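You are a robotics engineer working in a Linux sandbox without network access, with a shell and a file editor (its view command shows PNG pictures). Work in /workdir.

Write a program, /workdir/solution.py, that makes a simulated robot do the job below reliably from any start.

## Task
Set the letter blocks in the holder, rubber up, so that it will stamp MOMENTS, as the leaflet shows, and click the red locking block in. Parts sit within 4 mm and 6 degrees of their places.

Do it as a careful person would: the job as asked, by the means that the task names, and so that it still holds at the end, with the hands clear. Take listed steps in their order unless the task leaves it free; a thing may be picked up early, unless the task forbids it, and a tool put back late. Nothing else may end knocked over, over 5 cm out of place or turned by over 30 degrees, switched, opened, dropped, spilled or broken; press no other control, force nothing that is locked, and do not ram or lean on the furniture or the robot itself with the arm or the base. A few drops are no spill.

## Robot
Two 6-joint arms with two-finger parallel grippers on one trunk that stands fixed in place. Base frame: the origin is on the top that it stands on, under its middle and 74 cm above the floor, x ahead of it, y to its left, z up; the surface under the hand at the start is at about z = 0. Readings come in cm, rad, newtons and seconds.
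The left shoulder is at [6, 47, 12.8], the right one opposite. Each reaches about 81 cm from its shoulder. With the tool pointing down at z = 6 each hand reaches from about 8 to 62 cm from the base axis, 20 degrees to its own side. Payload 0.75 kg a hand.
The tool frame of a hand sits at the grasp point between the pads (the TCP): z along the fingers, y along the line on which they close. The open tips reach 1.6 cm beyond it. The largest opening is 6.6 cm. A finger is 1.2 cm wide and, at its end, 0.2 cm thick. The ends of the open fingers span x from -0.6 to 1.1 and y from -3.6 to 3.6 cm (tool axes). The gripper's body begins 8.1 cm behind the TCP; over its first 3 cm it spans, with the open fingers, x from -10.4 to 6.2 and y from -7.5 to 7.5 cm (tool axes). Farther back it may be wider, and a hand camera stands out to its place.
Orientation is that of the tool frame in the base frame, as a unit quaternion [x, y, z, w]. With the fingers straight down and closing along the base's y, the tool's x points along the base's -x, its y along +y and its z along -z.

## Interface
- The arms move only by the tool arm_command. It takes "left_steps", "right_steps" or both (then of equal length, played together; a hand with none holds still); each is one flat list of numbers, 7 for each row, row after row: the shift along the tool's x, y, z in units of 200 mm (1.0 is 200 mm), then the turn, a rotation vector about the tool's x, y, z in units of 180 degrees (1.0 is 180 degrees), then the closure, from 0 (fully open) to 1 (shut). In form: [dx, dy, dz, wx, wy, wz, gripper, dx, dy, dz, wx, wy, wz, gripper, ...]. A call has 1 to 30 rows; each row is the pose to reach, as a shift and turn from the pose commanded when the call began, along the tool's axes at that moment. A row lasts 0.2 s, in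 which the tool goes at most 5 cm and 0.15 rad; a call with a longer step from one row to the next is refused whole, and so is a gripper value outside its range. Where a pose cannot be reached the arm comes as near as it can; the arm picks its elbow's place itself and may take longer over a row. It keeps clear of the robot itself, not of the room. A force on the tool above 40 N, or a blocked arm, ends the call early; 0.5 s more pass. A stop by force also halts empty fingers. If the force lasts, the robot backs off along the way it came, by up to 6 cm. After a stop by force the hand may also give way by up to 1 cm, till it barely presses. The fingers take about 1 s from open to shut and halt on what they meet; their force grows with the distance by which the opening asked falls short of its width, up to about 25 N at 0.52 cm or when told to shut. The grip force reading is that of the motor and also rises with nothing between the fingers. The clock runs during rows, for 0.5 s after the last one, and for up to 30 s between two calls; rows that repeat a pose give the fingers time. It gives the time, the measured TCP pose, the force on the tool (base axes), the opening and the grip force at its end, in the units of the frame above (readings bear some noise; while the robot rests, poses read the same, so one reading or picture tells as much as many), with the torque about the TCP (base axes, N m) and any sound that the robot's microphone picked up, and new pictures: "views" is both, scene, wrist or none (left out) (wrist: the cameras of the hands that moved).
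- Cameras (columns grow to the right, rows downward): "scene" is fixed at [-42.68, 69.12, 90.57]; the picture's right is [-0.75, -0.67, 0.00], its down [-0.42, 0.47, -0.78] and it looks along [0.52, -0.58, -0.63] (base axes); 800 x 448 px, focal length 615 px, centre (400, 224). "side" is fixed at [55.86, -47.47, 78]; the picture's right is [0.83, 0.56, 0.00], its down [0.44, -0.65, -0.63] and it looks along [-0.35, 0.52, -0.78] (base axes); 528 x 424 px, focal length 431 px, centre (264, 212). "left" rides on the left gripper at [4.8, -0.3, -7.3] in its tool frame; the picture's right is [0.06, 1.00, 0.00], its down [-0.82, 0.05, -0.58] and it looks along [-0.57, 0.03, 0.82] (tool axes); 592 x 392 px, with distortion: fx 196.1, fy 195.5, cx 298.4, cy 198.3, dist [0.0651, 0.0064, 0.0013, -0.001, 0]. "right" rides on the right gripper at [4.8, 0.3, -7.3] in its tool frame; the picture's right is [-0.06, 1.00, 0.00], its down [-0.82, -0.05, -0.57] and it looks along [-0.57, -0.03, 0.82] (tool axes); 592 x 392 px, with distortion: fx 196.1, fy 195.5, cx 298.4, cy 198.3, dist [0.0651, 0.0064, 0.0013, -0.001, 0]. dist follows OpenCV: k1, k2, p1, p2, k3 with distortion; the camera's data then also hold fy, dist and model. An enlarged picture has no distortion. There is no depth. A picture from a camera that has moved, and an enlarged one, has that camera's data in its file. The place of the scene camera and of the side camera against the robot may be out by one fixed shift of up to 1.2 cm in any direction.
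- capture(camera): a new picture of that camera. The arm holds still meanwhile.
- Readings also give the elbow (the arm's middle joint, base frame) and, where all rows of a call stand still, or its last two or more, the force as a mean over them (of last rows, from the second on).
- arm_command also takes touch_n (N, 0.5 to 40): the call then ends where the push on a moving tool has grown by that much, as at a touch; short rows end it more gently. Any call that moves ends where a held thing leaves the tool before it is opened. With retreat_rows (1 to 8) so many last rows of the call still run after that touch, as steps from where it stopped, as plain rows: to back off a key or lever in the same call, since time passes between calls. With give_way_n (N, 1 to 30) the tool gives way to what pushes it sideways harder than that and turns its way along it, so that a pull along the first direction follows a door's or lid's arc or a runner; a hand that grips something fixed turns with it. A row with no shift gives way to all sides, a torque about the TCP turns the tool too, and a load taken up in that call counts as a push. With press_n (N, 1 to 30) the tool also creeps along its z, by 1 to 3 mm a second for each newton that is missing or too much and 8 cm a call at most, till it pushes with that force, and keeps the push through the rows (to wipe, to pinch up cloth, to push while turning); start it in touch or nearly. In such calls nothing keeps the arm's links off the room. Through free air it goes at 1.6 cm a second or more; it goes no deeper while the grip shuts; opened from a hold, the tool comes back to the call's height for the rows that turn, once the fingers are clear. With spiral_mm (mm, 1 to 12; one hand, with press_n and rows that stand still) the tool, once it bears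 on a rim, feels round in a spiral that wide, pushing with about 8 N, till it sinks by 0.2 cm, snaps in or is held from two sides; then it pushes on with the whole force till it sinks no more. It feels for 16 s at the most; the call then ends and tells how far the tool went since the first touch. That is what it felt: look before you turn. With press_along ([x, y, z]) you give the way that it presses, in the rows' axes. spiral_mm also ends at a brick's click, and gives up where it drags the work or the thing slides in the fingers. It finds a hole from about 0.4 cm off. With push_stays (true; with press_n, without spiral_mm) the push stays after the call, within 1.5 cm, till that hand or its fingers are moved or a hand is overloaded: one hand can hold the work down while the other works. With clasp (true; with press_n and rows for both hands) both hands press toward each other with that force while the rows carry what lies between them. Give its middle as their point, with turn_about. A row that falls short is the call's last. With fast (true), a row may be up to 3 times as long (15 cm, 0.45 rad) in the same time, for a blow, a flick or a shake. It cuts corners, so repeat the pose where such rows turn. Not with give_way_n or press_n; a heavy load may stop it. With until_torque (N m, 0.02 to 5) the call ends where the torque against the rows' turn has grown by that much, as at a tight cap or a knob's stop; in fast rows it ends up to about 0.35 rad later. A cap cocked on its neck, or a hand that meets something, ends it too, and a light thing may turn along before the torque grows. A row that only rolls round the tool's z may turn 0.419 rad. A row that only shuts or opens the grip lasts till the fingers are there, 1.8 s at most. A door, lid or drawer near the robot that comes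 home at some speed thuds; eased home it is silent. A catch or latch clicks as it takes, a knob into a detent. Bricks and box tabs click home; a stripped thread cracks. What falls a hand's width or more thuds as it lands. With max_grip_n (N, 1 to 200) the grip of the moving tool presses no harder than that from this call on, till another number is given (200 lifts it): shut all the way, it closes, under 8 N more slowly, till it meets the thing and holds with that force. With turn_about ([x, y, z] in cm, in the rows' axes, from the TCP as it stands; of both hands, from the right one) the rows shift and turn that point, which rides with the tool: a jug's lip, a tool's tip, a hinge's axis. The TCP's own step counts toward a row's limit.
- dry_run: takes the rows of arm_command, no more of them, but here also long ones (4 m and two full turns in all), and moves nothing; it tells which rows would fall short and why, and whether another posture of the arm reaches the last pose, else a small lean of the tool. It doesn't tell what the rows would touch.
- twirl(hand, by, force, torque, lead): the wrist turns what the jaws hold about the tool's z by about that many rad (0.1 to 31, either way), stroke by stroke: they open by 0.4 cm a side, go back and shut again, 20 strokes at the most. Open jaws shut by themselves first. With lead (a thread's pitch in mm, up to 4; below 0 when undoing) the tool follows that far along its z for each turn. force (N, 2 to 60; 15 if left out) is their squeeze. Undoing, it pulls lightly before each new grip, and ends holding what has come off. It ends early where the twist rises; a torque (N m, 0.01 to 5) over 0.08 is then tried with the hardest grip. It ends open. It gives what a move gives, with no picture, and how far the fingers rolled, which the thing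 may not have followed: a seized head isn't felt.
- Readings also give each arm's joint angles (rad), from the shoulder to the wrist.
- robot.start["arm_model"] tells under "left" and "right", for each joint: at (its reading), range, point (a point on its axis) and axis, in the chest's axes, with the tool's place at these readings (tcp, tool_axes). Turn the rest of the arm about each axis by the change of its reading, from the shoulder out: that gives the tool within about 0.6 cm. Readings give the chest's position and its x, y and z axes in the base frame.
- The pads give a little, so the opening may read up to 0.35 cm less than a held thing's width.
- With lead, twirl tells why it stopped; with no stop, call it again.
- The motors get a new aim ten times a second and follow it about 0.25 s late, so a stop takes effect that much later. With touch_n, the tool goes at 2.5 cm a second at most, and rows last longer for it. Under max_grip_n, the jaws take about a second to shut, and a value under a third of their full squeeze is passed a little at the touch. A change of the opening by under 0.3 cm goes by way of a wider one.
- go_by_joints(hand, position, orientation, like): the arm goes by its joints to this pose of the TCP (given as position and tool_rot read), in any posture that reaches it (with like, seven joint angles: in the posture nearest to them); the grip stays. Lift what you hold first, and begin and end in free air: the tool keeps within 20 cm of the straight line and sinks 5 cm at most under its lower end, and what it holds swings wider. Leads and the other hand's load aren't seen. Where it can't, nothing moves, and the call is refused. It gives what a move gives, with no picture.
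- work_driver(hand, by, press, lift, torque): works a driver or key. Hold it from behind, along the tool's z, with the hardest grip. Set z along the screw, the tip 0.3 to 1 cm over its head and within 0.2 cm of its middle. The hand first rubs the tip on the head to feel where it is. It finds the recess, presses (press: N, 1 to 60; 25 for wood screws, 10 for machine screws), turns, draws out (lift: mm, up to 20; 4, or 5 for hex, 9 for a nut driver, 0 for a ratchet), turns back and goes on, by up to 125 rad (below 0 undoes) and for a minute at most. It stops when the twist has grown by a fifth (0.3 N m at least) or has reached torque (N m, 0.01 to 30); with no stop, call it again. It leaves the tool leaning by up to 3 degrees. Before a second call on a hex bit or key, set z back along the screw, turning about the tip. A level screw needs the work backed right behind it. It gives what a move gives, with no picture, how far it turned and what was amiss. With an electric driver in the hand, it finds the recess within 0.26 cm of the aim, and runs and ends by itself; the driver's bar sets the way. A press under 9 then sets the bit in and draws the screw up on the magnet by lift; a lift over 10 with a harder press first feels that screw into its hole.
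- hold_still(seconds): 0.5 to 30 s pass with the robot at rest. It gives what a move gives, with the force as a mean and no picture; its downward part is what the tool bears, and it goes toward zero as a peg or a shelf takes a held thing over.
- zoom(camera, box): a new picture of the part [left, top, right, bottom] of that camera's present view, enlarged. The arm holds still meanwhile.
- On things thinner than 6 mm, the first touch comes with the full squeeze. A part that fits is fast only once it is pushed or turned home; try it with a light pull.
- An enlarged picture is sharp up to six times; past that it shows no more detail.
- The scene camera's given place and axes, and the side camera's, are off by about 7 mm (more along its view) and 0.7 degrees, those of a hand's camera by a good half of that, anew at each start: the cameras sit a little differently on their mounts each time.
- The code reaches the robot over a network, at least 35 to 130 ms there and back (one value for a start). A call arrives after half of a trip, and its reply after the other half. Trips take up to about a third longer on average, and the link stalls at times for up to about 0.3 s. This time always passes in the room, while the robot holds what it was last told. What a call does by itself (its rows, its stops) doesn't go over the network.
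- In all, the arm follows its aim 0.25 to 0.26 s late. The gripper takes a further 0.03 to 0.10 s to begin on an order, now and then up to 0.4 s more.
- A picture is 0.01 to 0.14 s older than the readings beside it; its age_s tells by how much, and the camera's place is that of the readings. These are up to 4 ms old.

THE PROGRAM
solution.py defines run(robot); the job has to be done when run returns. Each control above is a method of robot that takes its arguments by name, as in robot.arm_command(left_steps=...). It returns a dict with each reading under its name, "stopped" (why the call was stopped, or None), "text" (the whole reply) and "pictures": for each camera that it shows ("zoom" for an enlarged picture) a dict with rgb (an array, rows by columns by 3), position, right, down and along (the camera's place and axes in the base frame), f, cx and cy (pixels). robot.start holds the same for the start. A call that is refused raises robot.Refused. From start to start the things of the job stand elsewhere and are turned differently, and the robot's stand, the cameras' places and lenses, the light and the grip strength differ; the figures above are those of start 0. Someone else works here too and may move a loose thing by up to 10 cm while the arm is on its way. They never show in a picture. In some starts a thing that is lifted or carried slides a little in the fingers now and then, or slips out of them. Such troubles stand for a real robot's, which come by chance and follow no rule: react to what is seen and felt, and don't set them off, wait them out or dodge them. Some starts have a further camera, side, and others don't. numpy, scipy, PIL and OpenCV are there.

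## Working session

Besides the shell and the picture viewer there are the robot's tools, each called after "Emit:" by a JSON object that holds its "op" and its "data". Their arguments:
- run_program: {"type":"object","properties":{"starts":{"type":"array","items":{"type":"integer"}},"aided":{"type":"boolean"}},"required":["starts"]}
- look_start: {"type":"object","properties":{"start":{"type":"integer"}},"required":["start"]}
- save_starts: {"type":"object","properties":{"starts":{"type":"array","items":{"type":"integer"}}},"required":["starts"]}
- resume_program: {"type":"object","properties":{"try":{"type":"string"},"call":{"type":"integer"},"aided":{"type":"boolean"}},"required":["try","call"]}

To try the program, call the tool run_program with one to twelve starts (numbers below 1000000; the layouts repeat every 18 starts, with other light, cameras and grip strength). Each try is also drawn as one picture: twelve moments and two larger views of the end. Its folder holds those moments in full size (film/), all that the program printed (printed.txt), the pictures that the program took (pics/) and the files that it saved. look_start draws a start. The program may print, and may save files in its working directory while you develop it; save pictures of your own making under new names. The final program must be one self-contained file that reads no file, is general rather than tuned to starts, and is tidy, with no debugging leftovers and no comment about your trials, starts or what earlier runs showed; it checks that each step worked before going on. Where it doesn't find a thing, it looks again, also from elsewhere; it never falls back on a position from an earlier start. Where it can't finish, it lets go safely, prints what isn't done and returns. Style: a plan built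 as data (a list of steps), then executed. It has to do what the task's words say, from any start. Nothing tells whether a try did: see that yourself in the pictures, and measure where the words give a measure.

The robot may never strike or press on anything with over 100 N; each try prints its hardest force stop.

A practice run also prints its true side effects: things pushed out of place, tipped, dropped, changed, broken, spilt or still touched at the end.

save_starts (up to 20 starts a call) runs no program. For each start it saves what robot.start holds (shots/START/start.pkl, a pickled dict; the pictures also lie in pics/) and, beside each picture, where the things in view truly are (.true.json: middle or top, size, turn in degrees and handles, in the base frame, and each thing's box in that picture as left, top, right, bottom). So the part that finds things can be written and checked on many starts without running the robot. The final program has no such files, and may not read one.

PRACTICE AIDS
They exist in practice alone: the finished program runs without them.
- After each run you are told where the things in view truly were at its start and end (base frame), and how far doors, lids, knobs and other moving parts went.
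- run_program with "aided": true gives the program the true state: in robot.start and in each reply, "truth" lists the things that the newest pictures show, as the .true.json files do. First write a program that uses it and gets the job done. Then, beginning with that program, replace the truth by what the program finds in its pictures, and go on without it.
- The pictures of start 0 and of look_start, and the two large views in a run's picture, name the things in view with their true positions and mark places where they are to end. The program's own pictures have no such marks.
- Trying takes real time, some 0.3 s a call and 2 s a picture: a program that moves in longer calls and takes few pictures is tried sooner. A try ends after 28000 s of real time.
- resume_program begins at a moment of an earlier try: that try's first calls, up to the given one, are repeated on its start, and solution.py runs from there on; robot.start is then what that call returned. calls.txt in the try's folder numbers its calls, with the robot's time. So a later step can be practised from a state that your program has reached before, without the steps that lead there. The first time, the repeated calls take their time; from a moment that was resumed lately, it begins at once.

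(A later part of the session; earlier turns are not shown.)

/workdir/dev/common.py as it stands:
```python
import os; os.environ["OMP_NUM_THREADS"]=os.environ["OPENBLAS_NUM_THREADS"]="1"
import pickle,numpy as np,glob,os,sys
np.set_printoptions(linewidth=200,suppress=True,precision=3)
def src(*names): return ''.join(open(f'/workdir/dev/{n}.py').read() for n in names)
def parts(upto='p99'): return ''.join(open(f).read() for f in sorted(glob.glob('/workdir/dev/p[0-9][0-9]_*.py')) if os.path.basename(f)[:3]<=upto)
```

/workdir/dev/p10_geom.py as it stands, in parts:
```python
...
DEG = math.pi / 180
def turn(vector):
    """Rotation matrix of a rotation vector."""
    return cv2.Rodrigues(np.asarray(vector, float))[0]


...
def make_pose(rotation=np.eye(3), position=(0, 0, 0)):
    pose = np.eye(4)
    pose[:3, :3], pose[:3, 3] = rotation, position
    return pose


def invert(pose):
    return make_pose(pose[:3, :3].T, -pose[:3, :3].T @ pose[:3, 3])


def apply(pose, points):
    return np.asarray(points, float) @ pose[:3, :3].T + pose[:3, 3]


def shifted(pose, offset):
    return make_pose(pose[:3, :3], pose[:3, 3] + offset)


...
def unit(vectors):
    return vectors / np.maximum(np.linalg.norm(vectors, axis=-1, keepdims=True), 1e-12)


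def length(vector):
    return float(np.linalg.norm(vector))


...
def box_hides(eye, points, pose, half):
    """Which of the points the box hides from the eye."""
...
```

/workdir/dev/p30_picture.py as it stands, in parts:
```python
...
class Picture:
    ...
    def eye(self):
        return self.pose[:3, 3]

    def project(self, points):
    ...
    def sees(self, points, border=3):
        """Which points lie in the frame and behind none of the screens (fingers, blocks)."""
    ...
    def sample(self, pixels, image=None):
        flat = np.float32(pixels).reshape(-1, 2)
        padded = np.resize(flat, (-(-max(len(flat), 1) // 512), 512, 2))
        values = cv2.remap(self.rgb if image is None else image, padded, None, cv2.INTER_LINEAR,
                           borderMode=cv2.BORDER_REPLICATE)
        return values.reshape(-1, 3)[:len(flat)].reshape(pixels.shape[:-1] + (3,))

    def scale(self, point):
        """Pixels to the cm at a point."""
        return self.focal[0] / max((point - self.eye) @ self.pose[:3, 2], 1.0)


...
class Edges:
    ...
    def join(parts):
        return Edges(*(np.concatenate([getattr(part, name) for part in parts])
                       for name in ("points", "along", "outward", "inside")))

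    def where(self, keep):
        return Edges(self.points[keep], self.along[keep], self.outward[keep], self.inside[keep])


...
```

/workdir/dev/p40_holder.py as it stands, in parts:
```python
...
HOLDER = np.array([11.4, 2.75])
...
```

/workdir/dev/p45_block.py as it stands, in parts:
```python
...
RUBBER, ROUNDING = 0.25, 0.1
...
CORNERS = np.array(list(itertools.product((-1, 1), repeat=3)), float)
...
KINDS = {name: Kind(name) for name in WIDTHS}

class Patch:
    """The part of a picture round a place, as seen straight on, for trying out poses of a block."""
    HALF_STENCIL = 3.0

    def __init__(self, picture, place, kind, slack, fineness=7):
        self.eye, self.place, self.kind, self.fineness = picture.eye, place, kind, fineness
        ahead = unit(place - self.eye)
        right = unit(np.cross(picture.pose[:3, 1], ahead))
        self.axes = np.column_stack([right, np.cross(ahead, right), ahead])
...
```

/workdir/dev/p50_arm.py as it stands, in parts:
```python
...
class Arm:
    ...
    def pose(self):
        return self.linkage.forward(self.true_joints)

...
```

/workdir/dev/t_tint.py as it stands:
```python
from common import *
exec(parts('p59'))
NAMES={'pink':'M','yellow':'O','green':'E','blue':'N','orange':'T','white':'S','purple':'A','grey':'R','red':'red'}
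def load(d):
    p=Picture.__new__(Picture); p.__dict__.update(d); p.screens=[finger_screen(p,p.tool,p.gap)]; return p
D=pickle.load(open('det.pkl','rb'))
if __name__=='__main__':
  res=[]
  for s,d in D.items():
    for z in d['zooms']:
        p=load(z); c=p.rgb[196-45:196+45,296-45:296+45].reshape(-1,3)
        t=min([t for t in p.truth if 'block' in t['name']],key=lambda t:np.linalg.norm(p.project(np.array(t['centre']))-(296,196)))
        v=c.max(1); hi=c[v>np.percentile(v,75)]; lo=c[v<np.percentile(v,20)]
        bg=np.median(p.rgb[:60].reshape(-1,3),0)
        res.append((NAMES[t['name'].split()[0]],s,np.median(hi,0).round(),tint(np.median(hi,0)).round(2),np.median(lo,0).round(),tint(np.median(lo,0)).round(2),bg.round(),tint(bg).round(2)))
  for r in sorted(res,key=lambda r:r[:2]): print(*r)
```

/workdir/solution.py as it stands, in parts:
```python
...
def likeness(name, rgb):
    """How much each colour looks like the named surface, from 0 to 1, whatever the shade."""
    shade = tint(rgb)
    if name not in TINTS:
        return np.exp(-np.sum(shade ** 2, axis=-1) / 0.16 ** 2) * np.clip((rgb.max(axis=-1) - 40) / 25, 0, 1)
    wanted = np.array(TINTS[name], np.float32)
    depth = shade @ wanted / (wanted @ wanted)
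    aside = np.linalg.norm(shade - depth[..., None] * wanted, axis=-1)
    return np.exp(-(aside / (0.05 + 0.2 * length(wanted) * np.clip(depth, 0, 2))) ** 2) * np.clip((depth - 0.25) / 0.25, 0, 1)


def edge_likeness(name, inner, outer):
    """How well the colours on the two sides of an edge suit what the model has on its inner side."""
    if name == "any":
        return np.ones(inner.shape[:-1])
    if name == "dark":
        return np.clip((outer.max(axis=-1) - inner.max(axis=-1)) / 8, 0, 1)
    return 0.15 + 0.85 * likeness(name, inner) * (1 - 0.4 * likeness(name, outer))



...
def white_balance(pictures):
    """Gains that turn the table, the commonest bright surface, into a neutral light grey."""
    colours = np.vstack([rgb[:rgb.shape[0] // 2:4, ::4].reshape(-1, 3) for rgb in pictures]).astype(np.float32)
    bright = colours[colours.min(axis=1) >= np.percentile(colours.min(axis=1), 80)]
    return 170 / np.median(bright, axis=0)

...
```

```bash
cd /workdir/dev; cat > p25_colour.py <<'E'


# ---------------------------------------------------------------- colours

# Tint of each lit surface under white light: log(red / green), log(blue / green). S and R are neutral.
TINTS = {"M": (0.39, 0.18), "O": (0.13, -0.61), "E": (-0.32, -0.31), "N": (-0.27, 0.29), "T": (0.36, -0.43),
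         "A": (0.17, 0.36), "red": (0.85, -0.03), "holder": (0.32, -0.20), "board": (-0.18, 0.27)}


def tint(rgb):
    logs = np.log(rgb + 8)
    return logs[..., ::2] - logs[..., 1:2]


def likeness(name, rgb):
    """How much each colour looks like the named surface, from 0 to 1, whatever the shade."""
    shade = tint(rgb)
    if name not in TINTS:
        return np.exp(-np.sum(shade ** 2, axis=-1) / 0.16 ** 2) * np.clip((rgb.max(axis=-1) - 40) / 25, 0, 1)
    wanted = np.array(TINTS[name], np.float32)
    depth = shade @ wanted / (wanted @ wanted)
    aside = np.linalg.norm(shade - depth[..., None] * wanted, axis=-1)
    return np.exp(-(aside / (0.05 + 0.2 * length(wanted) * np.clip(depth, 0, 2))) ** 2) * np.clip((depth - 0.25) / 0.25, 0, 1)


def rubber_likeness(rgb):
    return np.exp(-np.sum(tint(rgb) ** 2, axis=-1) / 0.25 ** 2)


def ground_likeness(rgb, seen, window):
    """How much each pixel looks like the board or the table round it."""
    tones = np.dstack([tint(rgb), np.log(rgb.sum(axis=-1) + 24)])
    result = np.zeros(rgb.shape[:2], np.float32)
    for name in ("board", "table"):
        weight = np.float32(likeness(name, rgb) * seen) ** 2
        alike = weight
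        for _ in range(3):
            share = cv2.blur(alike, (window, window))
            usual = cv2.blur(tones * alike[..., None], (window, window)) / (share[..., None] + 1e-6)
            apart = tones - usual
            light = apart[..., 2] / np.where(apart[..., 2] > 0, 0.2, 0.45)
            match = np.exp(-np.sum(apart[..., :2] ** 2, axis=-1) / 0.1 ** 2 - light ** 2)
            alike = weight * np.float32(match + 0.02)
        result = np.maximum(result, match * np.clip(share / 0.1, 0, 1))
    return result


def edge_likeness(name, inner, outer):
    """How well the colours on the two sides of an edge suit what the model has on its inner side."""
    if name == "any":
        return np.ones(inner.shape[:-1])
    if name == "dark":
        return np.clip((outer.max(axis=-1) - inner.max(axis=-1)) / 8, 0, 1)
    return 0.15 + 0.85 * likeness(name, inner) * (1 - 0.4 * likeness(name, outer))


def white_balance(pictures):
    """Gains that turn the table, the commonest bright surface, into a neutral light grey."""
    colours = np.vstack([rgb[:rgb.shape[0] // 2:4, ::4].reshape(-1, 3) for rgb in pictures]).astype(np.float32)
    bright = colours[colours.min(axis=1) >= np.percentile(colours.min(axis=1), 80)]
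    return 170 / np.median(bright, axis=0)
E
python - <<'E'
s=open('/workdir/dev/p45_block.py').read()
s=s[:s.index('class Patch:')]
open('/workdir/dev/p45_block.py','w').write(s.rstrip()+'\n')
E
cat > p47_sight.py <<'E'


# ---------------------------------------------------------------- finding blocks in a picture

# The ways a block can lie: marked face up, on one of four sides, or marked face down.
LIES = [np.eye(3), *(turn(sign * axis * 90 * DEG) for axis in (X, Y) for sign in (1, -1)), turn(math.pi * X)]


class Patch:
    """The part of a picture round a place, as seen straight on, for trying out poses of a block."""
    FINENESS, MIDDLE = 7, 21

    def __init__(self, picture, place, slack):
        self.eye, self.place, self.slack = picture.eye, place, round(slack * self.FINENESS)
        ahead = unit(place - self.eye)
        right = unit(np.cross(picture.pose[:3, 1], ahead))
        self.axes = np.column_stack([right, np.cross(ahead, right), ahead])
        steps = np.arange(-self.MIDDLE - self.slack, self.MIDDLE + self.slack + 1) / self.FINENESS
        points = place + steps[None, :, None] * self.axes[:, 0] + steps[:, None, None] * self.axes[:, 1]
        blurred = cv2.GaussianBlur(picture.rgb, (0, 0), max(0.3 * picture.scale(place) / self.FINENESS, 0.1))
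        self.rgb, self.seen = picture.sample(picture.project(points), blurred), np.float32(picture.sees(points))
        self.ground, self.maps = ground_likeness(self.rgb, self.seen, 8 * self.FINENESS), {}

    def evidence(self, kind):
        """For each pixel, from -1 to 1: that it shows the body of such a block, and that it shows its rubber."""
        if kind not in self.maps:
            alike, light = likeness(kind.name, self.rgb), self.rgb.max(axis=2)
            novel = alike * (1 - self.ground) * self.seen
            usual = np.percentile(light[novel >= 0.6 * novel.max()], 80) + 1
            dark = np.clip((0.7 * usual - light) / (0.25 * usual), 0, 1) * rubber_likeness(self.rgb)
            body = (1 - dark) * alike * (2 - self.ground) - 1
            self.maps[kind] = np.float32(body * self.seen), np.float32((2 * dark - 1) * self.seen)
        return self.maps[kind]

    def stencil(self, shapes, hull):
        image, outlines = np.zeros((3 * (2 * self.MIDDLE + 1),) * 2, np.uint8), []
        for shape in shapes:
            local = (shape - self.eye) @ self.axes
            pixels = local[:, :2] / local[:, 2:] * length(self.place - self.eye) * self.FINENESS
            outlines.append(np.int32(np.round((3 * (pixels + self.MIDDLE) + 1) * 8)))
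        cv2.fillPoly(image, [cv2.convexHull(outlines[0])] if hull else outlines, 255, cv2.LINE_8, 3)
        return cv2.resize(image, None, fx=1 / 3, fy=1 / 3, interpolation=cv2.INTER_AREA).astype(np.float32) / 255

    def match(self, kind, rotation):
        """The best place for a block turned so: how much it explains, in squares of the block's size, and its pose."""
        pose, (body, dark) = make_pose(rotation, self.place), self.evidence(kind)
        merit = cv2.matchTemplate(body, self.stencil([apply(pose, CORNERS * (kind.half - 0.06))], True), cv2.TM_CCORR)
        if kind.outlines and unit(self.eye - self.place) @ rotation[:, 2] > 0.2:
            letter = self.stencil([apply(pose, outline + 0.6 * RUBBER * Z) for outline in kind.outlines], False)
            merit += cv2.matchTemplate(dark - body, letter, cv2.TM_CCORR)
        _, best, _, corner = cv2.minMaxLoc(merit)
        ray = self.place - self.eye + self.axes[:, :2] @ (np.array(corner) - self.slack) / self.FINENESS
        return best / (3 * self.FINENESS) ** 2, make_pose(rotation, self.eye + ray * (self.place - self.eye)[2] / ray[2])

    def matches(self, kind, lies, step):
        return sorted((self.match(kind, turn(yaw * DEG * Z) @ lie) for lie in lies for yaw in range(0, 360, step)),
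                      key=lambda match: -match[0])

    def improve(self, kind, match):
        """Tip and turn a match while that makes it better."""
        for angle in (12, 12, 6, 4):
            for axis in (X, -X, Y, -Y, Z, -Z):
                match = max(match, self.match(kind, turn(angle * DEG * axis) @ match[1][:3, :3]), key=lambda one: one[0])
        return match


def spot_blocks(picture, allowed):
    """Places in a wide picture that may be blocks, each with its match for every kind of block that it may be."""
    xs, ys = np.arange(-12, 66, 0.25), np.arange(-58, 58, 0.25)
    points = np.stack(np.meshgrid(xs, ys, [2.1], indexing="ij"), axis=-1)[:, :, 0]
    rgb, seen = picture.sample(picture.project(points)), picture.sees(points)
    novel = (1 - ground_likeness(rgb, seen, 40)) * seen
    strength = cv2.GaussianBlur(np.float32(novel), (0, 0), 3.2) - cv2.GaussianBlur(np.float32(novel), (0, 0), 10) / 2
    strength *= seen & allowed(points) & (unit(picture.eye - points)[..., 2] > 0.6)
    spots = []
    for place in points[(strength >= cv2.dilate(strength, np.ones((13, 13)))) & (strength > 0.15)]:
        patch = Patch(picture, place, 1.2)
        middle = (slice(patch.slack + 7, -patch.slack - 7),) * 2
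        kinds = [kind for kind in KINDS.values() if (patch.evidence(kind)[0][middle] > -0.3).mean() > 0.12]
        spots.append({kind.name: patch.matches(kind, LIES[:1], 20)[0] for kind in kinds})
    return [spot for spot in spots if spot]
E
cat > t_spot.py <<'E'
from t_tint import *
import time
for s,d in D.items():
    H=d['holder']; inv=invert(H)
    def allowed(P):
        L=apply(inv,P)
        return (L[...,1]<22)&((np.abs(L[...,:2])-HOLDER).max(-1)>0.8)&(np.hypot(P[...,0],P[...,1])>6)&(np.hypot(P[...,0]-6,np.abs(P[...,1])-47)>11)
    for i,z in enumerate(d['survey']):
        p=load(z); t0=time.time(); sp=spot_blocks(p,allowed); dt=time.time()-t0
        T=[t for t in p.truth if 'block' in t['name']]
        out=[]
        for q in sp:
            o=sorted(q,key=lambda k:-q[k][0]); pos=q[o[0]][1][:3,3]
            t=min(T,key=lambda t:length(pos[:2]-t['centre'][:2])); e=length(pos[:2]-t['centre'][:2])
            out.append((NAMES[t['name'].split()[0]]+f'@{e:.1f}' if e<2.5 else f'?{pos[0]:.0f},{pos[1]:.0f}')+':'+'/'.join(f'{k}{q[k][0]:.2f}' for k in o[:2]))
        print(s,i,f'{dt:.1f}s',' '.join(out))
E
timeout 500 python t_spot.py
```

```text
1 0 4.9s ?-6,40:S-0.24/R-0.24 ?5,8:R0.99/S0.86 O@0.9:O0.03/S-0.18 ?8,33:R0.07/S0.06 ?11,38:S0.20/R0.11 ?13,9:T-0.23/N-0.49 ?14,10:T-0.20/N-0.50 N@2.2:R-0.01/S-0.02 ?16,43:R0.09/S0.04 ?16,49:S0.09/R0.06 ?17,9:T-0.12/N-0.60 ?18,33:S-0.22/R-0.31 M@0.4:M0.29/A-0.90 A@0.4:A0.46/N-0.56 ?27,33:S-0.22/R-0.31 ?33,32:S-0.09/R-0.14 ?34,5:S-0.04/R-0.10 red@1.2:red0.60/S-0.32
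1 1 2.1s ?-7,41:S-0.14/R-0.16 ?-1,6:S0.05/R0.01 ?1,36:S0.10/R0.02 ?7,35:R0.03/S0.02 ?6,3:R0.03/S0.01 ?5,7:R0.66/S0.56 O@0.2:O0.39/S-0.28 ?12,37:R0.08/S-0.01 ?14,-1:T0.15/N-0.52 ?14,3:T0.08/N-0.53 ?13,7:red-0.28/T-0.41 N@0.3:N0.28/S-0.40 ?14,10:T-0.31/N-0.48 ?17,10:T-0.22/N-0.59 ?17,-7:T-0.26/N-0.36 ?17,-0:T-0.25/N-0.39 M@0.3:M0.16/A-0.89 E@0.9:E-0.13/N-0.38 A@0.4:A0.55 red@1.8:R0.12/S0.11
1 2 2.6s ?-8,-3:S-0.29/R-0.31 ?-6,6:S0.11/R0.09 ?6,4:R0.54/S0.40 ?5,5:R0.22/S0.16 O@0.2:O0.40/S-0.38 ?14,11:T-0.46/N-0.55 ?16,-11:T0.20/N-0.61 ?17,10:T-0.36/N-0.57 ?18,-7:T-0.17/N-0.44 ?18,-3:T-0.22/N-0.43 ?18,4:T-0.41/N-0.48 ?18,-10:T-0.25/N-0.44 R@0.1:S-0.08/R-0.13 M@1.0:M-0.08/N-0.20 E@0.2:E0.30/N-0.65 A@0.1:A0.64 ?34,-16:S-0.07/R-0.14 ?35,-9:S-0.07/R-0.14 ?35,-3:S-0.08/R-0.16 ?35,7:S-0.02/R-0.04 red@0.5:red0.74/S-0.39
1 3 4.4s ?-5,-5:R-0.47/S-0.48 ?-7,2:S-0.33/R-0.36 ?-3,7:S0.42/R0.41 ?1,-7:R0.35/S0.34 ?4,7:S0.10/R0.02 ?5,-5:S0.41/R0.41 M@0.4:M0.11/red-0.21 ?13,8:red-0.01/N-0.28 ?14,-12:T-0.09/N-0.65 ?16,-33:S-0.13/R-0.22 ?16,-33:S-0.00/R-0.08 ?18,-10:T-0.32/N-0.42 ?20,2:N-0.44 ?20,5:N-0.42 ?18,10:T-0.30/N-0.46 ?18,-10:T-0.42/N-0.47 R@0.1:R-0.05/S-0.06 E@0.2:E0.18/N-0.55 A@0.1:A0.47 ?33,-33:S-0.13/R-0.21 ?34,-25:S-0.12/R-0.20 ?34,-21:S-0.13/R-0.20 ?35,-5:S0.08/R0.05 ?35,8:S0.00/R-0.10 red@0.8:red0.04/S-0.07
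1 4 2.3s ?-6,-41:S-0.22/red-0.26 ?8,-36:S0.57/R0.50 ?15,-15:N-0.41/T-0.55 ?16,-40:S0.10/R0.01 ?16,-42:R0.13/S0.04 ?17,-45:S0.01/R-0.06 ?16,-15:N-0.44/T-0.51 ?20,-8:N-0.36 R@2.2:N-0.32/S-0.33 T@0.1:T0.34/S-0.27 E@0.9:E0.06/N-0.43 E@0.9:E0.10/N-0.53 ?29,-35:S-0.16/R-0.27 ?32,-35:S-0.17/R-0.28 ?34,-12:S-0.03/R-0.10 ?34,-6:S-0.05/R-0.11
1 5 2.3s ?-6,-41:S-0.02/R-0.04 ?4,-35:S-0.12/R-0.14 ?6,-5:R0.30/S0.23 ?5,-9:R0.54/S0.54 M@0.6:M0.44/S-0.39 ?13,-38:R0.01/S-0.02 ?10,3:N-0.49 ?16,-14:N-0.38/T-0.58 ?15,-35:S0.05/R0.03 ?17,-15:N-0.40/T-0.50 ?17,-36:S0.03/R-0.01 ?20,-5:N-0.32 ?20,3:N-0.44 R@0.2:R-0.12/S-0.17 E@0.5:E0.21/N-0.53 A@0.4:A0.53/N-0.78 A@0.6:A0.44/N-0.58 ?34,-6:S0.03/R0.02 ?34,-17:S0.02/R0.00
1 6 1.7s ?-2,8:N-0.42 ?-3,-6:R0.48/S0.47 ?5,-6:R0.59/S0.51 ?4,-10:S-0.05/R-0.14 ?5,3:S0.35/R0.33 ?15,-14:N-0.49 ?17,-14:N-0.50 ?18,-2:N-0.36/S-0.40 ?18,8:S-0.32/R-0.37 R@0.1:R0.27/S0.10 ?21,18:N-0.45/M-0.63 E@0.2:E0.17/N-0.51 A@0.4:A0.53 ?34,18:S-0.10/R-0.15 ?34,1:S-0.06/R-0.13 ?34,-9:S-0.04/R-0.11 ?34,-4:S-0.04/R-0.12 ?35,5:S0.00/R-0.06 red@1.0:red0.52/S-0.21
1 7 2.8s ?-9,5:S-0.01/R-0.05 ?5,-6:S0.56/R0.53 ?5,4:S0.13/R0.06 N@0.1:N0.25/S-0.50 ?16,10:S-0.39/R-0.46 ?19,-10:N-0.29 ?19,-3:N-0.45 ?18,10:S-0.49/N-0.51 M@0.6:M0.34/A-0.87 M@0.7:M0.19/N-0.53 E@0.1:E0.26/N-0.21 A@0.2:A0.47 ?34,31:S-0.13/R-0.20 ?34,26:S-0.12/R-0.20 ?35,-12:S-0.03/R-0.11 ?35,0:S-0.06/R-0.13 ?35,7:S0.03/R-0.00 red@0.4:red0.68/S-0.28
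4 0 2.1s ?-7,24:S-0.16/R-0.21 ?-7,44:S-0.30/R-0.33 ?3,35:S-0.14/R-0.22 ?10,38:S0.18/R0.10 ?16,42:R0.17/S0.13 M@1.0:M0.39/S-0.47 ?24,28:S-0.18/R-0.23 ?28,5:T-0.22/N-0.43 ?32,28:S-0.10/R-0.12
4 1 3.9s ?-7,21:S-0.08/R-0.11 ?-5,35:S-0.21/R-0.27 ?-5,40:S-0.17/R-0.18 ?-4,7:R0.33/S0.33 ?4,8:R0.16/S0.15 ?5,36:R-0.08/S-0.10 ?6,5:R0.32/S0.23 ?12,37:R0.05/S-0.00 S@1.0:S0.33/R0.28 M@1.1:M0.31/S-0.38 ?20,-7:S-0.11/R-0.17 ?20,-3:S-0.13/R-0.23 ?28,6:T-0.14/N-0.22 red@1.1:red0.72/S-0.39 N@1.2:N0.66 T@1.1:T0.70/S-0.60 O@1.2:S0.02/R0.02
4 2 3.4s ?-12,-5:S-0.00/R-0.06 ?-9,7:S-0.18/R-0.22 ?-4,-7:S-0.27/R-0.30 ?5,4:R0.18/S0.12 ?6,3:R0.29/S0.22 S@0.9:S0.19/R0.17 M@0.9:M0.23/S-0.36 ?24,-14:N-0.40/T-0.45 ?28,-17:T-0.11/N-0.42 ?28,5:T-0.26/N-0.49 ?29,28:R0.08/S0.08 ?31,4:T-0.22/N-0.47 ?32,-15:T0.09/N-0.38 ?32,-10:T0.22/N-0.41 ?32,-6:T0.20/N-0.46 ?32,-3:T0.10/N-0.48 red@1.0:red0.60/S-0.29 A@0.6:A0.57/N-0.52 M@0.9:M0.30/N-0.50 N@0.9:N0.54/S-0.59 T@0.7:T0.58/S-0.61 ?53,11:S-0.01/R-0.07
4 3 1.9s ?-13,1:S-0.03/R-0.03 ?-7,-12:S-0.13/R-0.18 ?-5,5:S-0.07/R-0.12 ?4,-9:R0.13/S0.12 ?6,1:R0.20/S0.11 S@0.6:S0.20/R0.13 ?20,-32:S-0.11/R-0.18 ?24,-15:N-0.45/T-0.55 ?27,4:T-0.41/N-0.48 ?29,-17:T0.17/N-0.60 ?30,-17:T0.14/N-0.61 ?31,5:T-0.34/N-0.48 R@1.0:R-0.13/S-0.19 A@0.8:A0.71/N-0.73 ?49,-8:S-0.05/R-0.09 O@0.8:O0.72/S-0.57 ?51,-10:S0.03/R0.02
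4 4 2.0s ?-9,-30:T-0.19/S-0.22 ?-9,-47:red-0.34/S-0.34 ?1,-36:S-0.16/R-0.23 ?20,-10:S-0.12/R-0.20 ?25,-4:N-0.36 ?28,-20:N-0.31/T-0.63 ?30,-20:N-0.35/T-0.41 R@0.5:S-0.13/N-0.16 ?35,-40:S-0.16/R-0.27 ?39,-40:S-0.15/R-0.26 ?42,-40:S-0.14/R-0.24 ?44,-13:red-0.07/S-0.07
4 5 3.1s ?-7,-27:S-0.12/R-0.15 ?-5,-8:S0.15/R0.14 ?3,-35:S-0.14/R-0.18 ?5,-7:R0.36/S0.30 ?11,-37:R-0.02/S-0.03 ?14,-41:R0.07/S0.02 S@1.3:S0.23/R0.17 ?25,-2:N-0.44 ?27,3:red-0.35/N-0.42 ?26,-39:S0.05/R0.03 ?29,-20:N-0.32/S-0.42 ?28,4:red0.02/N-0.54 ?30,4:red-0.05/S-0.41 R@1.3:R0.22/S0.00 M@2.4:M-0.05/S-0.12 E@1.2:E0.42/S-0.45
4 6 4.5s ?-8,3:N-0.01/red-0.06 ?-5,-4:S0.32/R0.31 ?-5,-6:R0.29/S0.28 ?3,-3:S0.18/R0.14 M@0.8:M0.49/S-0.21 ?19,-22:S-0.20/R-0.34 ?19,-19:S-0.21/R-0.34 ?20,-16:S-0.22/R-0.38 ?20,-9:S-0.26/R-0.37 ?26,-10:N-0.43 ?25,3:N-0.45 ?28,-17:T-0.19/N-0.34 ?30,-17:T-0.19/N-0.34 ?34,7:N-0.53 ?32,-17:T-0.28/N-0.44 ?32,-9:T-0.34/N-0.47 R@1.1:R0.09/S-0.06 A@0.7:A0.50 T@1.9:T0.11/N-0.38 E@0.8:E0.53/N-0.49 O@0.6:O0.48/S-0.29 ?49,7:S0.02/R-0.05 ?49,-17:S0.03/R-0.04 ?50,-26:S-0.00/R-0.06 ?50,-15:S0.01/R-0.02
4 7 5.1s ?-7,8:S-0.11/R-0.13 ?-8,-1:N-0.39/S-0.43 ?-5,-6:R0.34/S0.33 ?2,-11:S0.04/R0.03 ?5,-3:R0.14/S0.04 ?6,4:S0.22/R0.22 S@0.4:S0.15/R0.06 M@0.8:M0.49/S-0.48 ?25,3:N-0.46 ?25,26:S-0.21/R-0.32 ?28,26:S-0.22/R-0.33 ?34,-15:N-0.16/T-0.17 ?35,5:N-0.25/S-0.34 red@1.4:red0.62/S-0.40 A@0.8:A0.60/N-0.59 ?45,26:S-0.23/N-0.33 M@0.8:M0.68 ?49,-5:S-0.05/R-0.13 O@0.7:O0.78/S-0.54 ?51,-9:S-0.05/R-0.11 ?52,-6:S-0.03/R-0.10
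13 0 3.1s ?-13,32:T-0.05/S-0.11 ?-9,28:S-0.23/R-0.28 ?-5,44:red-0.27/S-0.28 ?13,38:R-0.02/S-0.08 ?17,44:R0.21/S0.13 ?16,8:S-0.12/R-0.21 ?16,15:S-0.14/R-0.23 ?17,45:R0.18/S0.13 ?17,32:S-0.19/R-0.29 ?24,33:S-0.21/R-0.31 ?24,10:T-0.22/N-0.52 M@0.1:M0.09/S-0.37 ?28,33:S-0.20/R-0.30 M@0.4:M0.29/A-0.87 ?34,33:S-0.16/R-0.25 N@0.0:N0.29/S-0.45
13 1 2.0s ?-3,41:S0.03/R0.02 ?4,8:R0.40/S0.35 ?6,37:S0.11/R0.03 ?8,3:R0.37/S0.31 ?9,37:S0.11/R0.02 ?16,-3:S-0.13/R-0.19 ?16,2:S-0.13/R-0.21 ?16,8:S-0.15/R-0.23 ?16,14:S-0.16/R-0.26 ?23,-3:T-0.25/N-0.44 ?23,2:T-0.22/N-0.47 ?24,10:T-0.36/N-0.58 M@1.8:S0.02/R0.01 ?28,-7:T-0.31/N-0.37 ?30,4:N-0.38/T-0.45 M@0.3:M0.24/N-0.54 N@0.1:N0.38/S-0.52
13 2 2.3s ?-7,-3:N-0.36/S-0.36 ?-3,-8:S-0.34/N-0.36 ?-5,5:R0.36/S0.36 ?6,4:R0.24/S0.15 ?7,2:R0.29/S0.25 ?15,-15:S0.05/R0.04 ?23,-12:T-0.41/N-0.46 ?24,10:T-0.30/N-0.55 ?26,-11:T0.20/N-0.63 ?28,-10:T-0.04/N-0.44 ?28,-3:T0.04/N-0.48 ?28,3:T-0.14/N-0.51 R@0.3:S-0.12/R-0.18 M@0.2:M0.22 O@1.9:O-0.05/N-0.41 A@0.2:A0.67 red@0.4:red0.36/S-0.55 N@0.2:N0.42/S-0.57 ?45,11:S0.04/R0.00 ?45,-2:S-0.00/R-0.06
13 3 4.0s ?-12,-7:S-0.13/R-0.15 ?-10,-5:S-0.45/R-0.50 ?-1,6:S0.40/R0.40 ?3,6:S0.49/R0.49 ?4,-9:R0.11/S0.11 ?7,-1:R0.25/S0.18 ?16,-26:S-0.13/R-0.24 ?17,-33:S-0.10/R-0.18 ?23,-12:T-0.44/N-0.49 ?23,8:red-0.02/N-0.19 T@2.3:T0.16/N-0.46 ?25,-12:T-0.09/N-0.59 ?27,-12:T-0.10/N-0.63 ?28,-33:S-0.14/R-0.24 ?28,-10:T-0.20/N-0.52 ?28,-4:T-0.30/N-0.49 ?28,-0:T-0.41/N-0.51 ?31,3:N-0.49/T-0.58 M@1.5:N-0.15/S-0.19 R@0.5:S-0.05/R-0.06 O@0.4:O0.68/N-0.72 A@0.2:A0.61/N-0.71 E@0.4:E0.36/red-0.24
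13 4 4.2s ?-13,-36:T0.03/S-0.16 ?-9,-29:S-0.25/R-0.31 ?-5,-40:S-0.24/R-0.26 ?12,-37:R0.00/S-0.03 ?14,-39:S0.07/R-0.02 ?16,-42:R0.11/S0.01 ?16,-45:S-0.01/R-0.08 ?16,-12:S-0.13/R-0.20 ?16,-9:S-0.12/R-0.19 ?16,-4:S-0.11/R-0.18 T@0.1:T0.53/S-0.31 ?23,-11:S-0.40/N-0.46 ?27,-12:T-0.40/N-0.46 R@0.5:S-0.29/N-0.34 ?32,-35:S-0.16/R-0.28 S@0.7:S0.03/R-0.04 O@0.3:O0.65/N-0.78 ?38,-35:S-0.14/R-0.26 ?40,-35:S-0.13/R-0.23 red@0.2:red0.40/S-0.47
13 5 5.1s ?-6,-41:S-0.16/R-0.22 ?2,-9:R0.32/S0.31 ?5,-35:S-0.11/R-0.13 ?3,-12:S0.04/R0.04 ?7,-6:R0.54/S0.45 ?7,-0:S0.10/R0.06 ?13,-38:R0.05/S0.02 ?16,-3:S-0.14/R-0.20 ?16,1:S-0.12/R-0.19 ?16,6:S-0.11/R-0.17 T@0.3:T0.48/S-0.36 ?23,-6:S-0.43/N-0.52 ?23,-2:S-0.46/N-0.50 ?20,4:N-0.50/S-0.50 ?25,-14:N-0.50 ?27,-35:R0.06/S0.06 ?26,-14:N-0.49/T-0.56 ?31,-6:N-0.24/S-0.50 R@0.1:R0.04/S-0.03 ?32,-34:S0.03/R0.02 O@0.2:O0.47/N-0.60 red@0.2:red0.15/N-0.13 E@0.1:E0.53/S-0.40 ?45,-15:S0.00/R-0.08
13 6 4.6s ?-11,4:S-0.04/R-0.06 ?-9,3:R-0.35/S-0.35 ?-7,-1:S0.08/R0.01 ?-7,-7:R0.22/S0.21 ?-3,7:S-0.33/R-0.34 ?5,-5:R0.15/S0.07 ?8,0:S0.17/R0.16 ?15,6:S0.04/R0.03 ?16,19:S-0.10/R-0.15 ?21,8:N-0.49 ?24,-12:T-0.31/N-0.48 ?25,9:red0.05/S-0.57 ?27,-12:T-0.27/N-0.49 ?31,-1:N-0.54/T-0.61 R@0.1:R0.25/S0.04 M@0.4:M0.37/A-0.85 O@0.2:O0.59/N-0.71 A@0.3:A0.66 red@0.1:red0.19/S-0.17 E@0.2:E0.37/S-0.47 ?45,-14:S-0.03/R-0.10 ?44,10:S0.07/R0.01
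13 7 4.4s ?-13,8:T0.06/S-0.28 ?-10,-1:S-0.14/R-0.19 ?-5,6:S-0.39/R-0.43 ?-6,-4:S0.41/R0.33 ?-5,-7:R0.53/S0.51 ?4,-10:S0.07/R0.06 ?7,-3:R0.20/S0.09 ?8,7:S0.00/R-0.02 ?16,18:S-0.15/R-0.25 ?16,25:S-0.12/R-0.20 ?17,31:S-0.11/R-0.18 ?23,9:red-0.27/N-0.52 ?23,10:S-0.56/N-0.61 ?30,-11:N-0.15/S-0.20 ?30,-2:N-0.52 M@0.3:M0.31/A-0.92 ?30,31:S-0.19/R-0.28 A@0.3:A0.68 red@0.2:red0.62/S-0.58 ?45,7:S-0.01/R-0.05
15 0 3.3s ?-7,40:S-0.31/R-0.33 ?5,8:R0.92/S0.82 ?9,30:N0.07/S-0.05 ?13,9:T-0.22/N-0.40 ?12,37:S-0.12/R-0.15 ?15,13:N-0.06/T-0.24 ?14,32:S-0.17/R-0.25 ?15,42:S-0.05/R-0.14 N@0.6:N0.35 N@2.3:N0.17/T-0.23 ?19,32:S-0.23/R-0.32 ?25,33:S-0.23/R-0.32 A@1.0:A0.12/N-0.43 M@0.8:M0.45/N-0.60 ?33,31:S-0.16/R-0.22 ?34,15:S-0.11/R-0.21 ?34,10:S-0.06/R-0.11 ?34,20:S-0.13/R-0.20 ?34,24:S-0.02/R-0.06
15 1 2.7s ?-8,41:S-0.09/R-0.11 ?-4,6:S0.42/R0.39 ?4,35:S-0.08/R-0.10 red@0.6:red0.51/S-0.21 ?4,8:R0.87/S0.79 ?8,36:S-0.06/R-0.10 ?6,-2:S0.02/R-0.03 ?5,24:S-0.13/R-0.21 ?13,-1:T0.29/N-0.40 ?13,7:red-0.34/T-0.45 ?12,38:R0.06/S0.03 ?13,9:T-0.35/N-0.49 ?15,12:N-0.06/T-0.43 N@0.6:N0.24 N@2.1:N-0.06/T-0.26 ?17,-8:T-0.23/N-0.33 ?17,-4:T-0.22/N-0.34 ?19,3:N-0.28/T-0.31 A@1.0:A0.52/N-0.59
15 2 1.6s ?-9,-3:S-0.24/R-0.28 ?-7,-3:N-0.44 red@0.2:red0.76/S-0.28 ?5,5:R0.29/S0.25 ?14,12:N-0.38/T-0.47 ?16,-12:T0.17/N-0.57 N@2.5:N-0.17/T-0.35 N@0.4:N0.28 ?17,-10:T-0.03/N-0.35 ?17,-4:T-0.11/N-0.33 ?19,3:N-0.40/T-0.43 R@0.7:S-0.05/R-0.11 A@0.5:A0.62 M@0.5:M0.30 ?34,-11:S0.06/R-0.01 O@0.6:O0.73/S-0.32 ?34,9:S-0.03/R-0.09 M@0.7:M0.54/S-0.43
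15 3 3.7s ?-13,1:S-0.04/R-0.08 ?-6,-6:R-0.43/S-0.45 ?-6,3:S-0.16/R-0.20 ?-3,-6:S-0.27/R-0.36 E@0.4:E0.27/S0.04 ?4,6:S0.16/R0.09 ?5,-5:S0.13/R0.10 ?6,-21:S-0.10/N-0.15 ?13,8:red-0.02/N-0.18 ?14,-12:T0.04/N-0.55 T@1.0:T0.50/N-0.54 ?17,-11:T-0.32/N-0.43 ?19,-1:N-0.33/T-0.50 ?18,10:T-0.29/S-0.31 R@0.8:S-0.05/R-0.06 ?21,-33:S-0.18/R-0.27 ?24,-33:S-0.20/R-0.29 A@0.5:A0.52/N-0.65 ?33,-33:S-0.13/R-0.21 M@0.5:M0.31 O@0.9:O0.72/S-0.57 M@0.6:M0.41/S-0.43 ?35,0:S-0.00/R-0.10 ?35,11:R0.04/S0.04
15 4 3.7s ?-8,-40:S-0.34/R-0.38 ?-8,-46:S-0.35/red-0.35 ?4,-38:S0.05/R-0.02 ?9,-32:N-0.17/S-0.18 ?10,-37:S0.07/R-0.00 ?15,-15:N-0.42/T-0.43 T@1.3:T0.46/red-0.28 ?16,-12:T-0.44/N-0.46 ?16,-35:S-0.19/R-0.25 ?19,-8:N-0.39 ?20,-24:N-0.14/R-0.35 ?22,-35:S-0.19/R-0.29 ?30,-35:S-0.18/R-0.24 O@1.1:O0.66 ?34,-14:S0.26/R0.21 M@1.4:M0.28/R-0.14 ?36,-26:S0.03/R-0.01
15 5 2.4s ?-10,-44:S-0.35/red-0.38 ?-4,-41:S-0.39/R-0.39 ?3,-35:S-0.12/R-0.18 E@0.4:E0.54/S-0.16 ?5,1:S0.10/R0.08 S@1.4:S-0.27/R-0.28 ?12,-37:R0.05/S-0.02 ?9,-6:N-0.54 ?9,1:N-0.51 ?15,-15:N-0.40/T-0.57 T@1.0:T0.42/N-0.70 ?16,-15:N-0.38/T-0.43 ?19,-6:N-0.36 ?19,-4:N-0.40 ?19,4:N-0.41 R@0.8:R-0.09/S-0.20 A@0.7:A0.54/N-0.76 ?26,-34:S-0.19/R-0.30 A@0.6:A0.42/N-0.54 M@0.5:M0.37/N-0.46 M@0.6:M0.55/N-0.79 O@1.0:O0.45/N-0.59 ?37,-24:S-0.02/R-0.13
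15 6 2.7s ?-9,3:S-0.26/R-0.27 ?-8,-0:S0.22/R0.18 ?-6,-6:R0.51/S0.49 E@0.2:E0.50/S-0.33 ?5,-5:R0.55/S0.52 ?5,-3:R0.39/S0.35 S@0.7:S0.08/R-0.13 ?15,-14:N-0.48 ?16,-14:N-0.45/T-0.46 N@0.2:N0.26/S-0.24 ?18,-6:N-0.32/S-0.33 ?17,8:S-0.29/R-0.36 R@0.6:R0.30/S0.04 A@0.3:A0.45/N-0.62 M@0.2:M0.26/S-0.40 ?34,15:S-0.10/R-0.16 O@0.8:O0.49/N-0.62 ?34,-11:S0.19/R0.10 M@0.6:M0.50/S-0.53
15 7 2.4s ?-14,6:S-0.06/R-0.08 ?-6,6:S-0.37/R-0.39 ?-3,6:S-0.25/R-0.33 ?-5,-6:R0.68/S0.67 E@0.1:E0.59/S-0.35 ?5,5:S0.64/R0.60 ?5,-4:R0.41/S0.39 ?13,31:S-0.17/R-0.27 N@0.3:N0.47 ?17,-12:T-0.10/S-0.28 ?19,-3:N-0.46 ?18,10:S-0.46/N-0.49 ?19,31:S-0.20/R-0.29 ?22,31:S-0.19/R-0.28 A@0.4:A0.48 ?26,31:S-0.19/R-0.28 M@0.3:M0.19 ?33,31:S-0.11/R-0.19 ?34,-10:S0.12/R0.02 ?35,1:S-0.02/R-0.10 M@0.5:M0.43
```

```bash
cd /workdir/dev; python - <<'E'
s=open('p47_sight.py').read()
s=s[:s.index('def spot_blocks')]+'''def spot_blocks(pictures, allowed):
    """Places in wide pictures that may be blocks, each with its match for every kind of block that it may be."""
    points = np.stack(np.meshgrid(np.arange(-12, 66, 0.25), np.arange(-58, 58, 0.25), [2.2], indexing="ij"), axis=-1)[:, :, 0]
    total, weights = 0, []
    for picture in pictures:
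        rgb, seen, ray = picture.sample(picture.project(points)), picture.sees(points), picture.eye - points
        clear = cv2.blur(np.float32(seen), (13, 13)) ** 2 * seen * np.clip(unit(ray)[..., 2] - 0.5, 0, 1)
        weights.append(clear / np.sum(ray ** 2, axis=-1))
        total = total + weights[-1] * (1 - ground_likeness(rgb, seen, 40))
    novel = np.float32(total / (sum(weights) + 1e-6))
    strength = (cv2.GaussianBlur(novel, (0, 0), 3.2) - cv2.GaussianBlur(novel, (0, 0), 10) / 2) * allowed(points)
    spots = []
    for cell in zip(*np.nonzero((strength >= cv2.dilate(strength, np.ones((11, 11)))) & (strength > 0.15))):
        views = np.array([weight[cell] for weight in weights])
        views[np.argsort(-views)[2:]] = 0
        patches = {Patch(picture, points[cell], 1.2): view / views.sum() for picture, view in zip(pictures, views) if view}
        spots.append({})
        for kind in KINDS.values():
            if any(patch.suggests(kind) for patch in patches):
                matches = [(share, *patch.matches(kind, LIES[:1], 20)[0]) for patch, share in patches.items()]
                spots[-1][kind.name] = sum(share * merit for share, merit, _ in matches), max(matches, key=lambda one: one[:2])[2]
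    return [spot for spot in spots if spot]
'''
s=s.replace('''    def stencil(self''','''    def suggests(self, kind):
        return (self.evidence(kind)[0][self.slack + 7:-self.slack - 7, self.slack + 7:-self.slack - 7] > -0.3).mean() > 0.12

    def stencil(self''')
open('p47_sight.py','w').write(s)
s=open('p25_colour.py').read()
s=s.replace("np.clip(share / 0.1, 0, 1)","np.clip(share / (cv2.blur(np.float32(seen), (window, window)) + 1e-6) / 0.12 - 1, 0, 1)")
open('p25_colour.py','w').write(s)
E
cat > t_spot.py <<'E'
from t_tint import *
import time
for s,d in D.items():
    H=d['holder']; inv=invert(H)
    def allowed(P):
        L=apply(inv,P)
        return (L[...,1]<21.8)&((np.abs(L[...,:2])-HOLDER).max(-1)>0.8)&(P[...,0]>-5)
    boxes=[(make_pose(position=(0,0,2)),np.array([4.6,4.6,2.])),(make_pose(position=(0,0,40)),np.array([3.3,3.3,40])),(shifted(H,1.4*Z),np.r_[HOLDER+.3,1.5]),
       (make_pose(position=(6,47,1)),np.array([10,10,1.])),(make_pose(position=(6,-47,1)),np.array([10,10,1.])),(make_pose(position=(6,47,10)),np.array([6.5,6.5,10.])),(make_pose(position=(6,-47,10)),np.array([6.5,6.5,10.]))]
    P=[load(z) for z in d['survey']]
    for p in P: p.screens+=[(lambda e,x,b=b: box_hides(e,x,*b)) for b in boxes]
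    t0=time.time(); sp=spot_blocks(P,allowed); dt=time.time()-t0
    T=[t for p in P for t in p.truth if 'block' in t['name']]
    out=[];bad=[]
    for q in sp:
        o=sorted(q,key=lambda k:-q[k][0]); pos=q[o[0]][1][:3,3]
        t=min(T,key=lambda t:length(pos[:2]-t['centre'][:2])); e=length(pos[:2]-t['centre'][:2])
        if e<2.5: out.append(NAMES[t['name'].split()[0]]+f'@{e:.1f}:'+'/'.join(f'{k}{q[k][0]:.2f}' for k in o[:2]))
        elif q[o[0]][0]>0: bad.append(f'?{pos[0]:.0f},{pos[1]:.0f}:{o[0]}{q[o[0]][0]:.2f}')
    print(s,f'{dt:.1f}s',len(sp),' '.join(out),'\n   ',' '.join(bad))
E
timeout 500 python t_spot.py
```

```text
1 18.4s 34 M@0.3:M0.42/S-0.35 O@0.2:O0.40/S-0.30 N@0.3:N0.26/S-0.39 S@2.2:R0.07/S0.05 R@0.1:R0.09/S-0.01 T@0.1:T0.34/S-0.27 M@0.4:M0.17/A-0.89 E@0.2:E0.16/N-0.53 A@0.0:A0.47 red@0.5:red0.71/S-0.36 
    ?-4,41:R0.12 ?-3,-41:R0.07 ?3,-6:R0.03 ?1,4:R0.20 ?4,-39:M0.14 ?2,39:S0.38 ?4,-10:S0.04 ?6,1:R0.06 ?5,-5:R0.37 ?10,39:M0.14 ?14,-47:M0.10 ?16,48:R0.05 ?16,-40:S0.04 ?18,-2:N0.02 ?18,5:N0.02 ?35,8:S0.02
4 15.4s 35 S@0.5:S0.19/R0.11 M@0.9:M0.25/S-0.37 R@1.3:R0.22/S0.03 red@1.1:red0.69/S-0.32 A@0.8:A0.64/N-0.63 M@0.8:M0.65/N-0.68 T@1.2:T0.63/N-0.68 N@1.1:N0.58/S-0.57 E@1.4:E0.46/N-0.48 O@0.8:O0.74/S-0.57 
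    ?-3,-41:R0.06 ?-5,-6:R0.16 ?-3,41:R0.09 ?0,4:R0.20 ?-0,-4:S0.13 ?2,-39:M0.14 ?4,39:M0.15 ?4,1:R0.27 ?9,-39:M0.13 ?10,39:M0.11 ?14,-48:M0.14 ?14,-45:M0.14 ?15,44:R0.17
13 11.5s 28 T@0.1:T0.51/S-0.27 M@0.1:M0.10/S-0.37 M@0.3:M0.21/red-0.63 R@0.0:R0.21/S0.07 S@0.7:S0.04/R-0.04 O@0.1:O0.50/N-0.65 A@0.2:A0.64/N-0.67 N@0.1:N0.40/S-0.54 red@0.2:red0.57/S-0.55 E@0.0:E0.48/S-0.41 
    ?-3,-41:R0.07 ?-3,41:R0.11 ?3,-6:R0.02 ?1,4:R0.17 ?4,-39:M0.14 ?4,39:M0.15 ?4,-0:R0.20 ?9,38:S0.13 ?14,-46:M0.13 ?14,46:M0.08
15 11.6s 32 E@0.2:E0.54/S-0.32 red@0.3:red0.71/S-0.28 S@0.7:S-0.00/R-0.13 T@1.2:T0.42/N-0.57 N@0.4:N0.27 R@0.6:R0.20/S-0.00 A@0.5:A0.49/N-0.64 M@0.5:M0.22/S-0.53 O@1.1:O0.47/S-0.48 M@0.5:M0.42/S-0.47 
    ?-3,-42:M0.03 ?-3,41:R0.11 ?-6,-6:R0.26 ?0,4:R0.19 ?3,-39:M0.16 ?4,39:M0.16 ?5,1:R0.11 ?9,-39:M0.13 ?14,-47:M0.19 ?14,46:M0.14 ?17,-3:N0.02 ?34,-11:S0.13 ?34,8:S0.03
```

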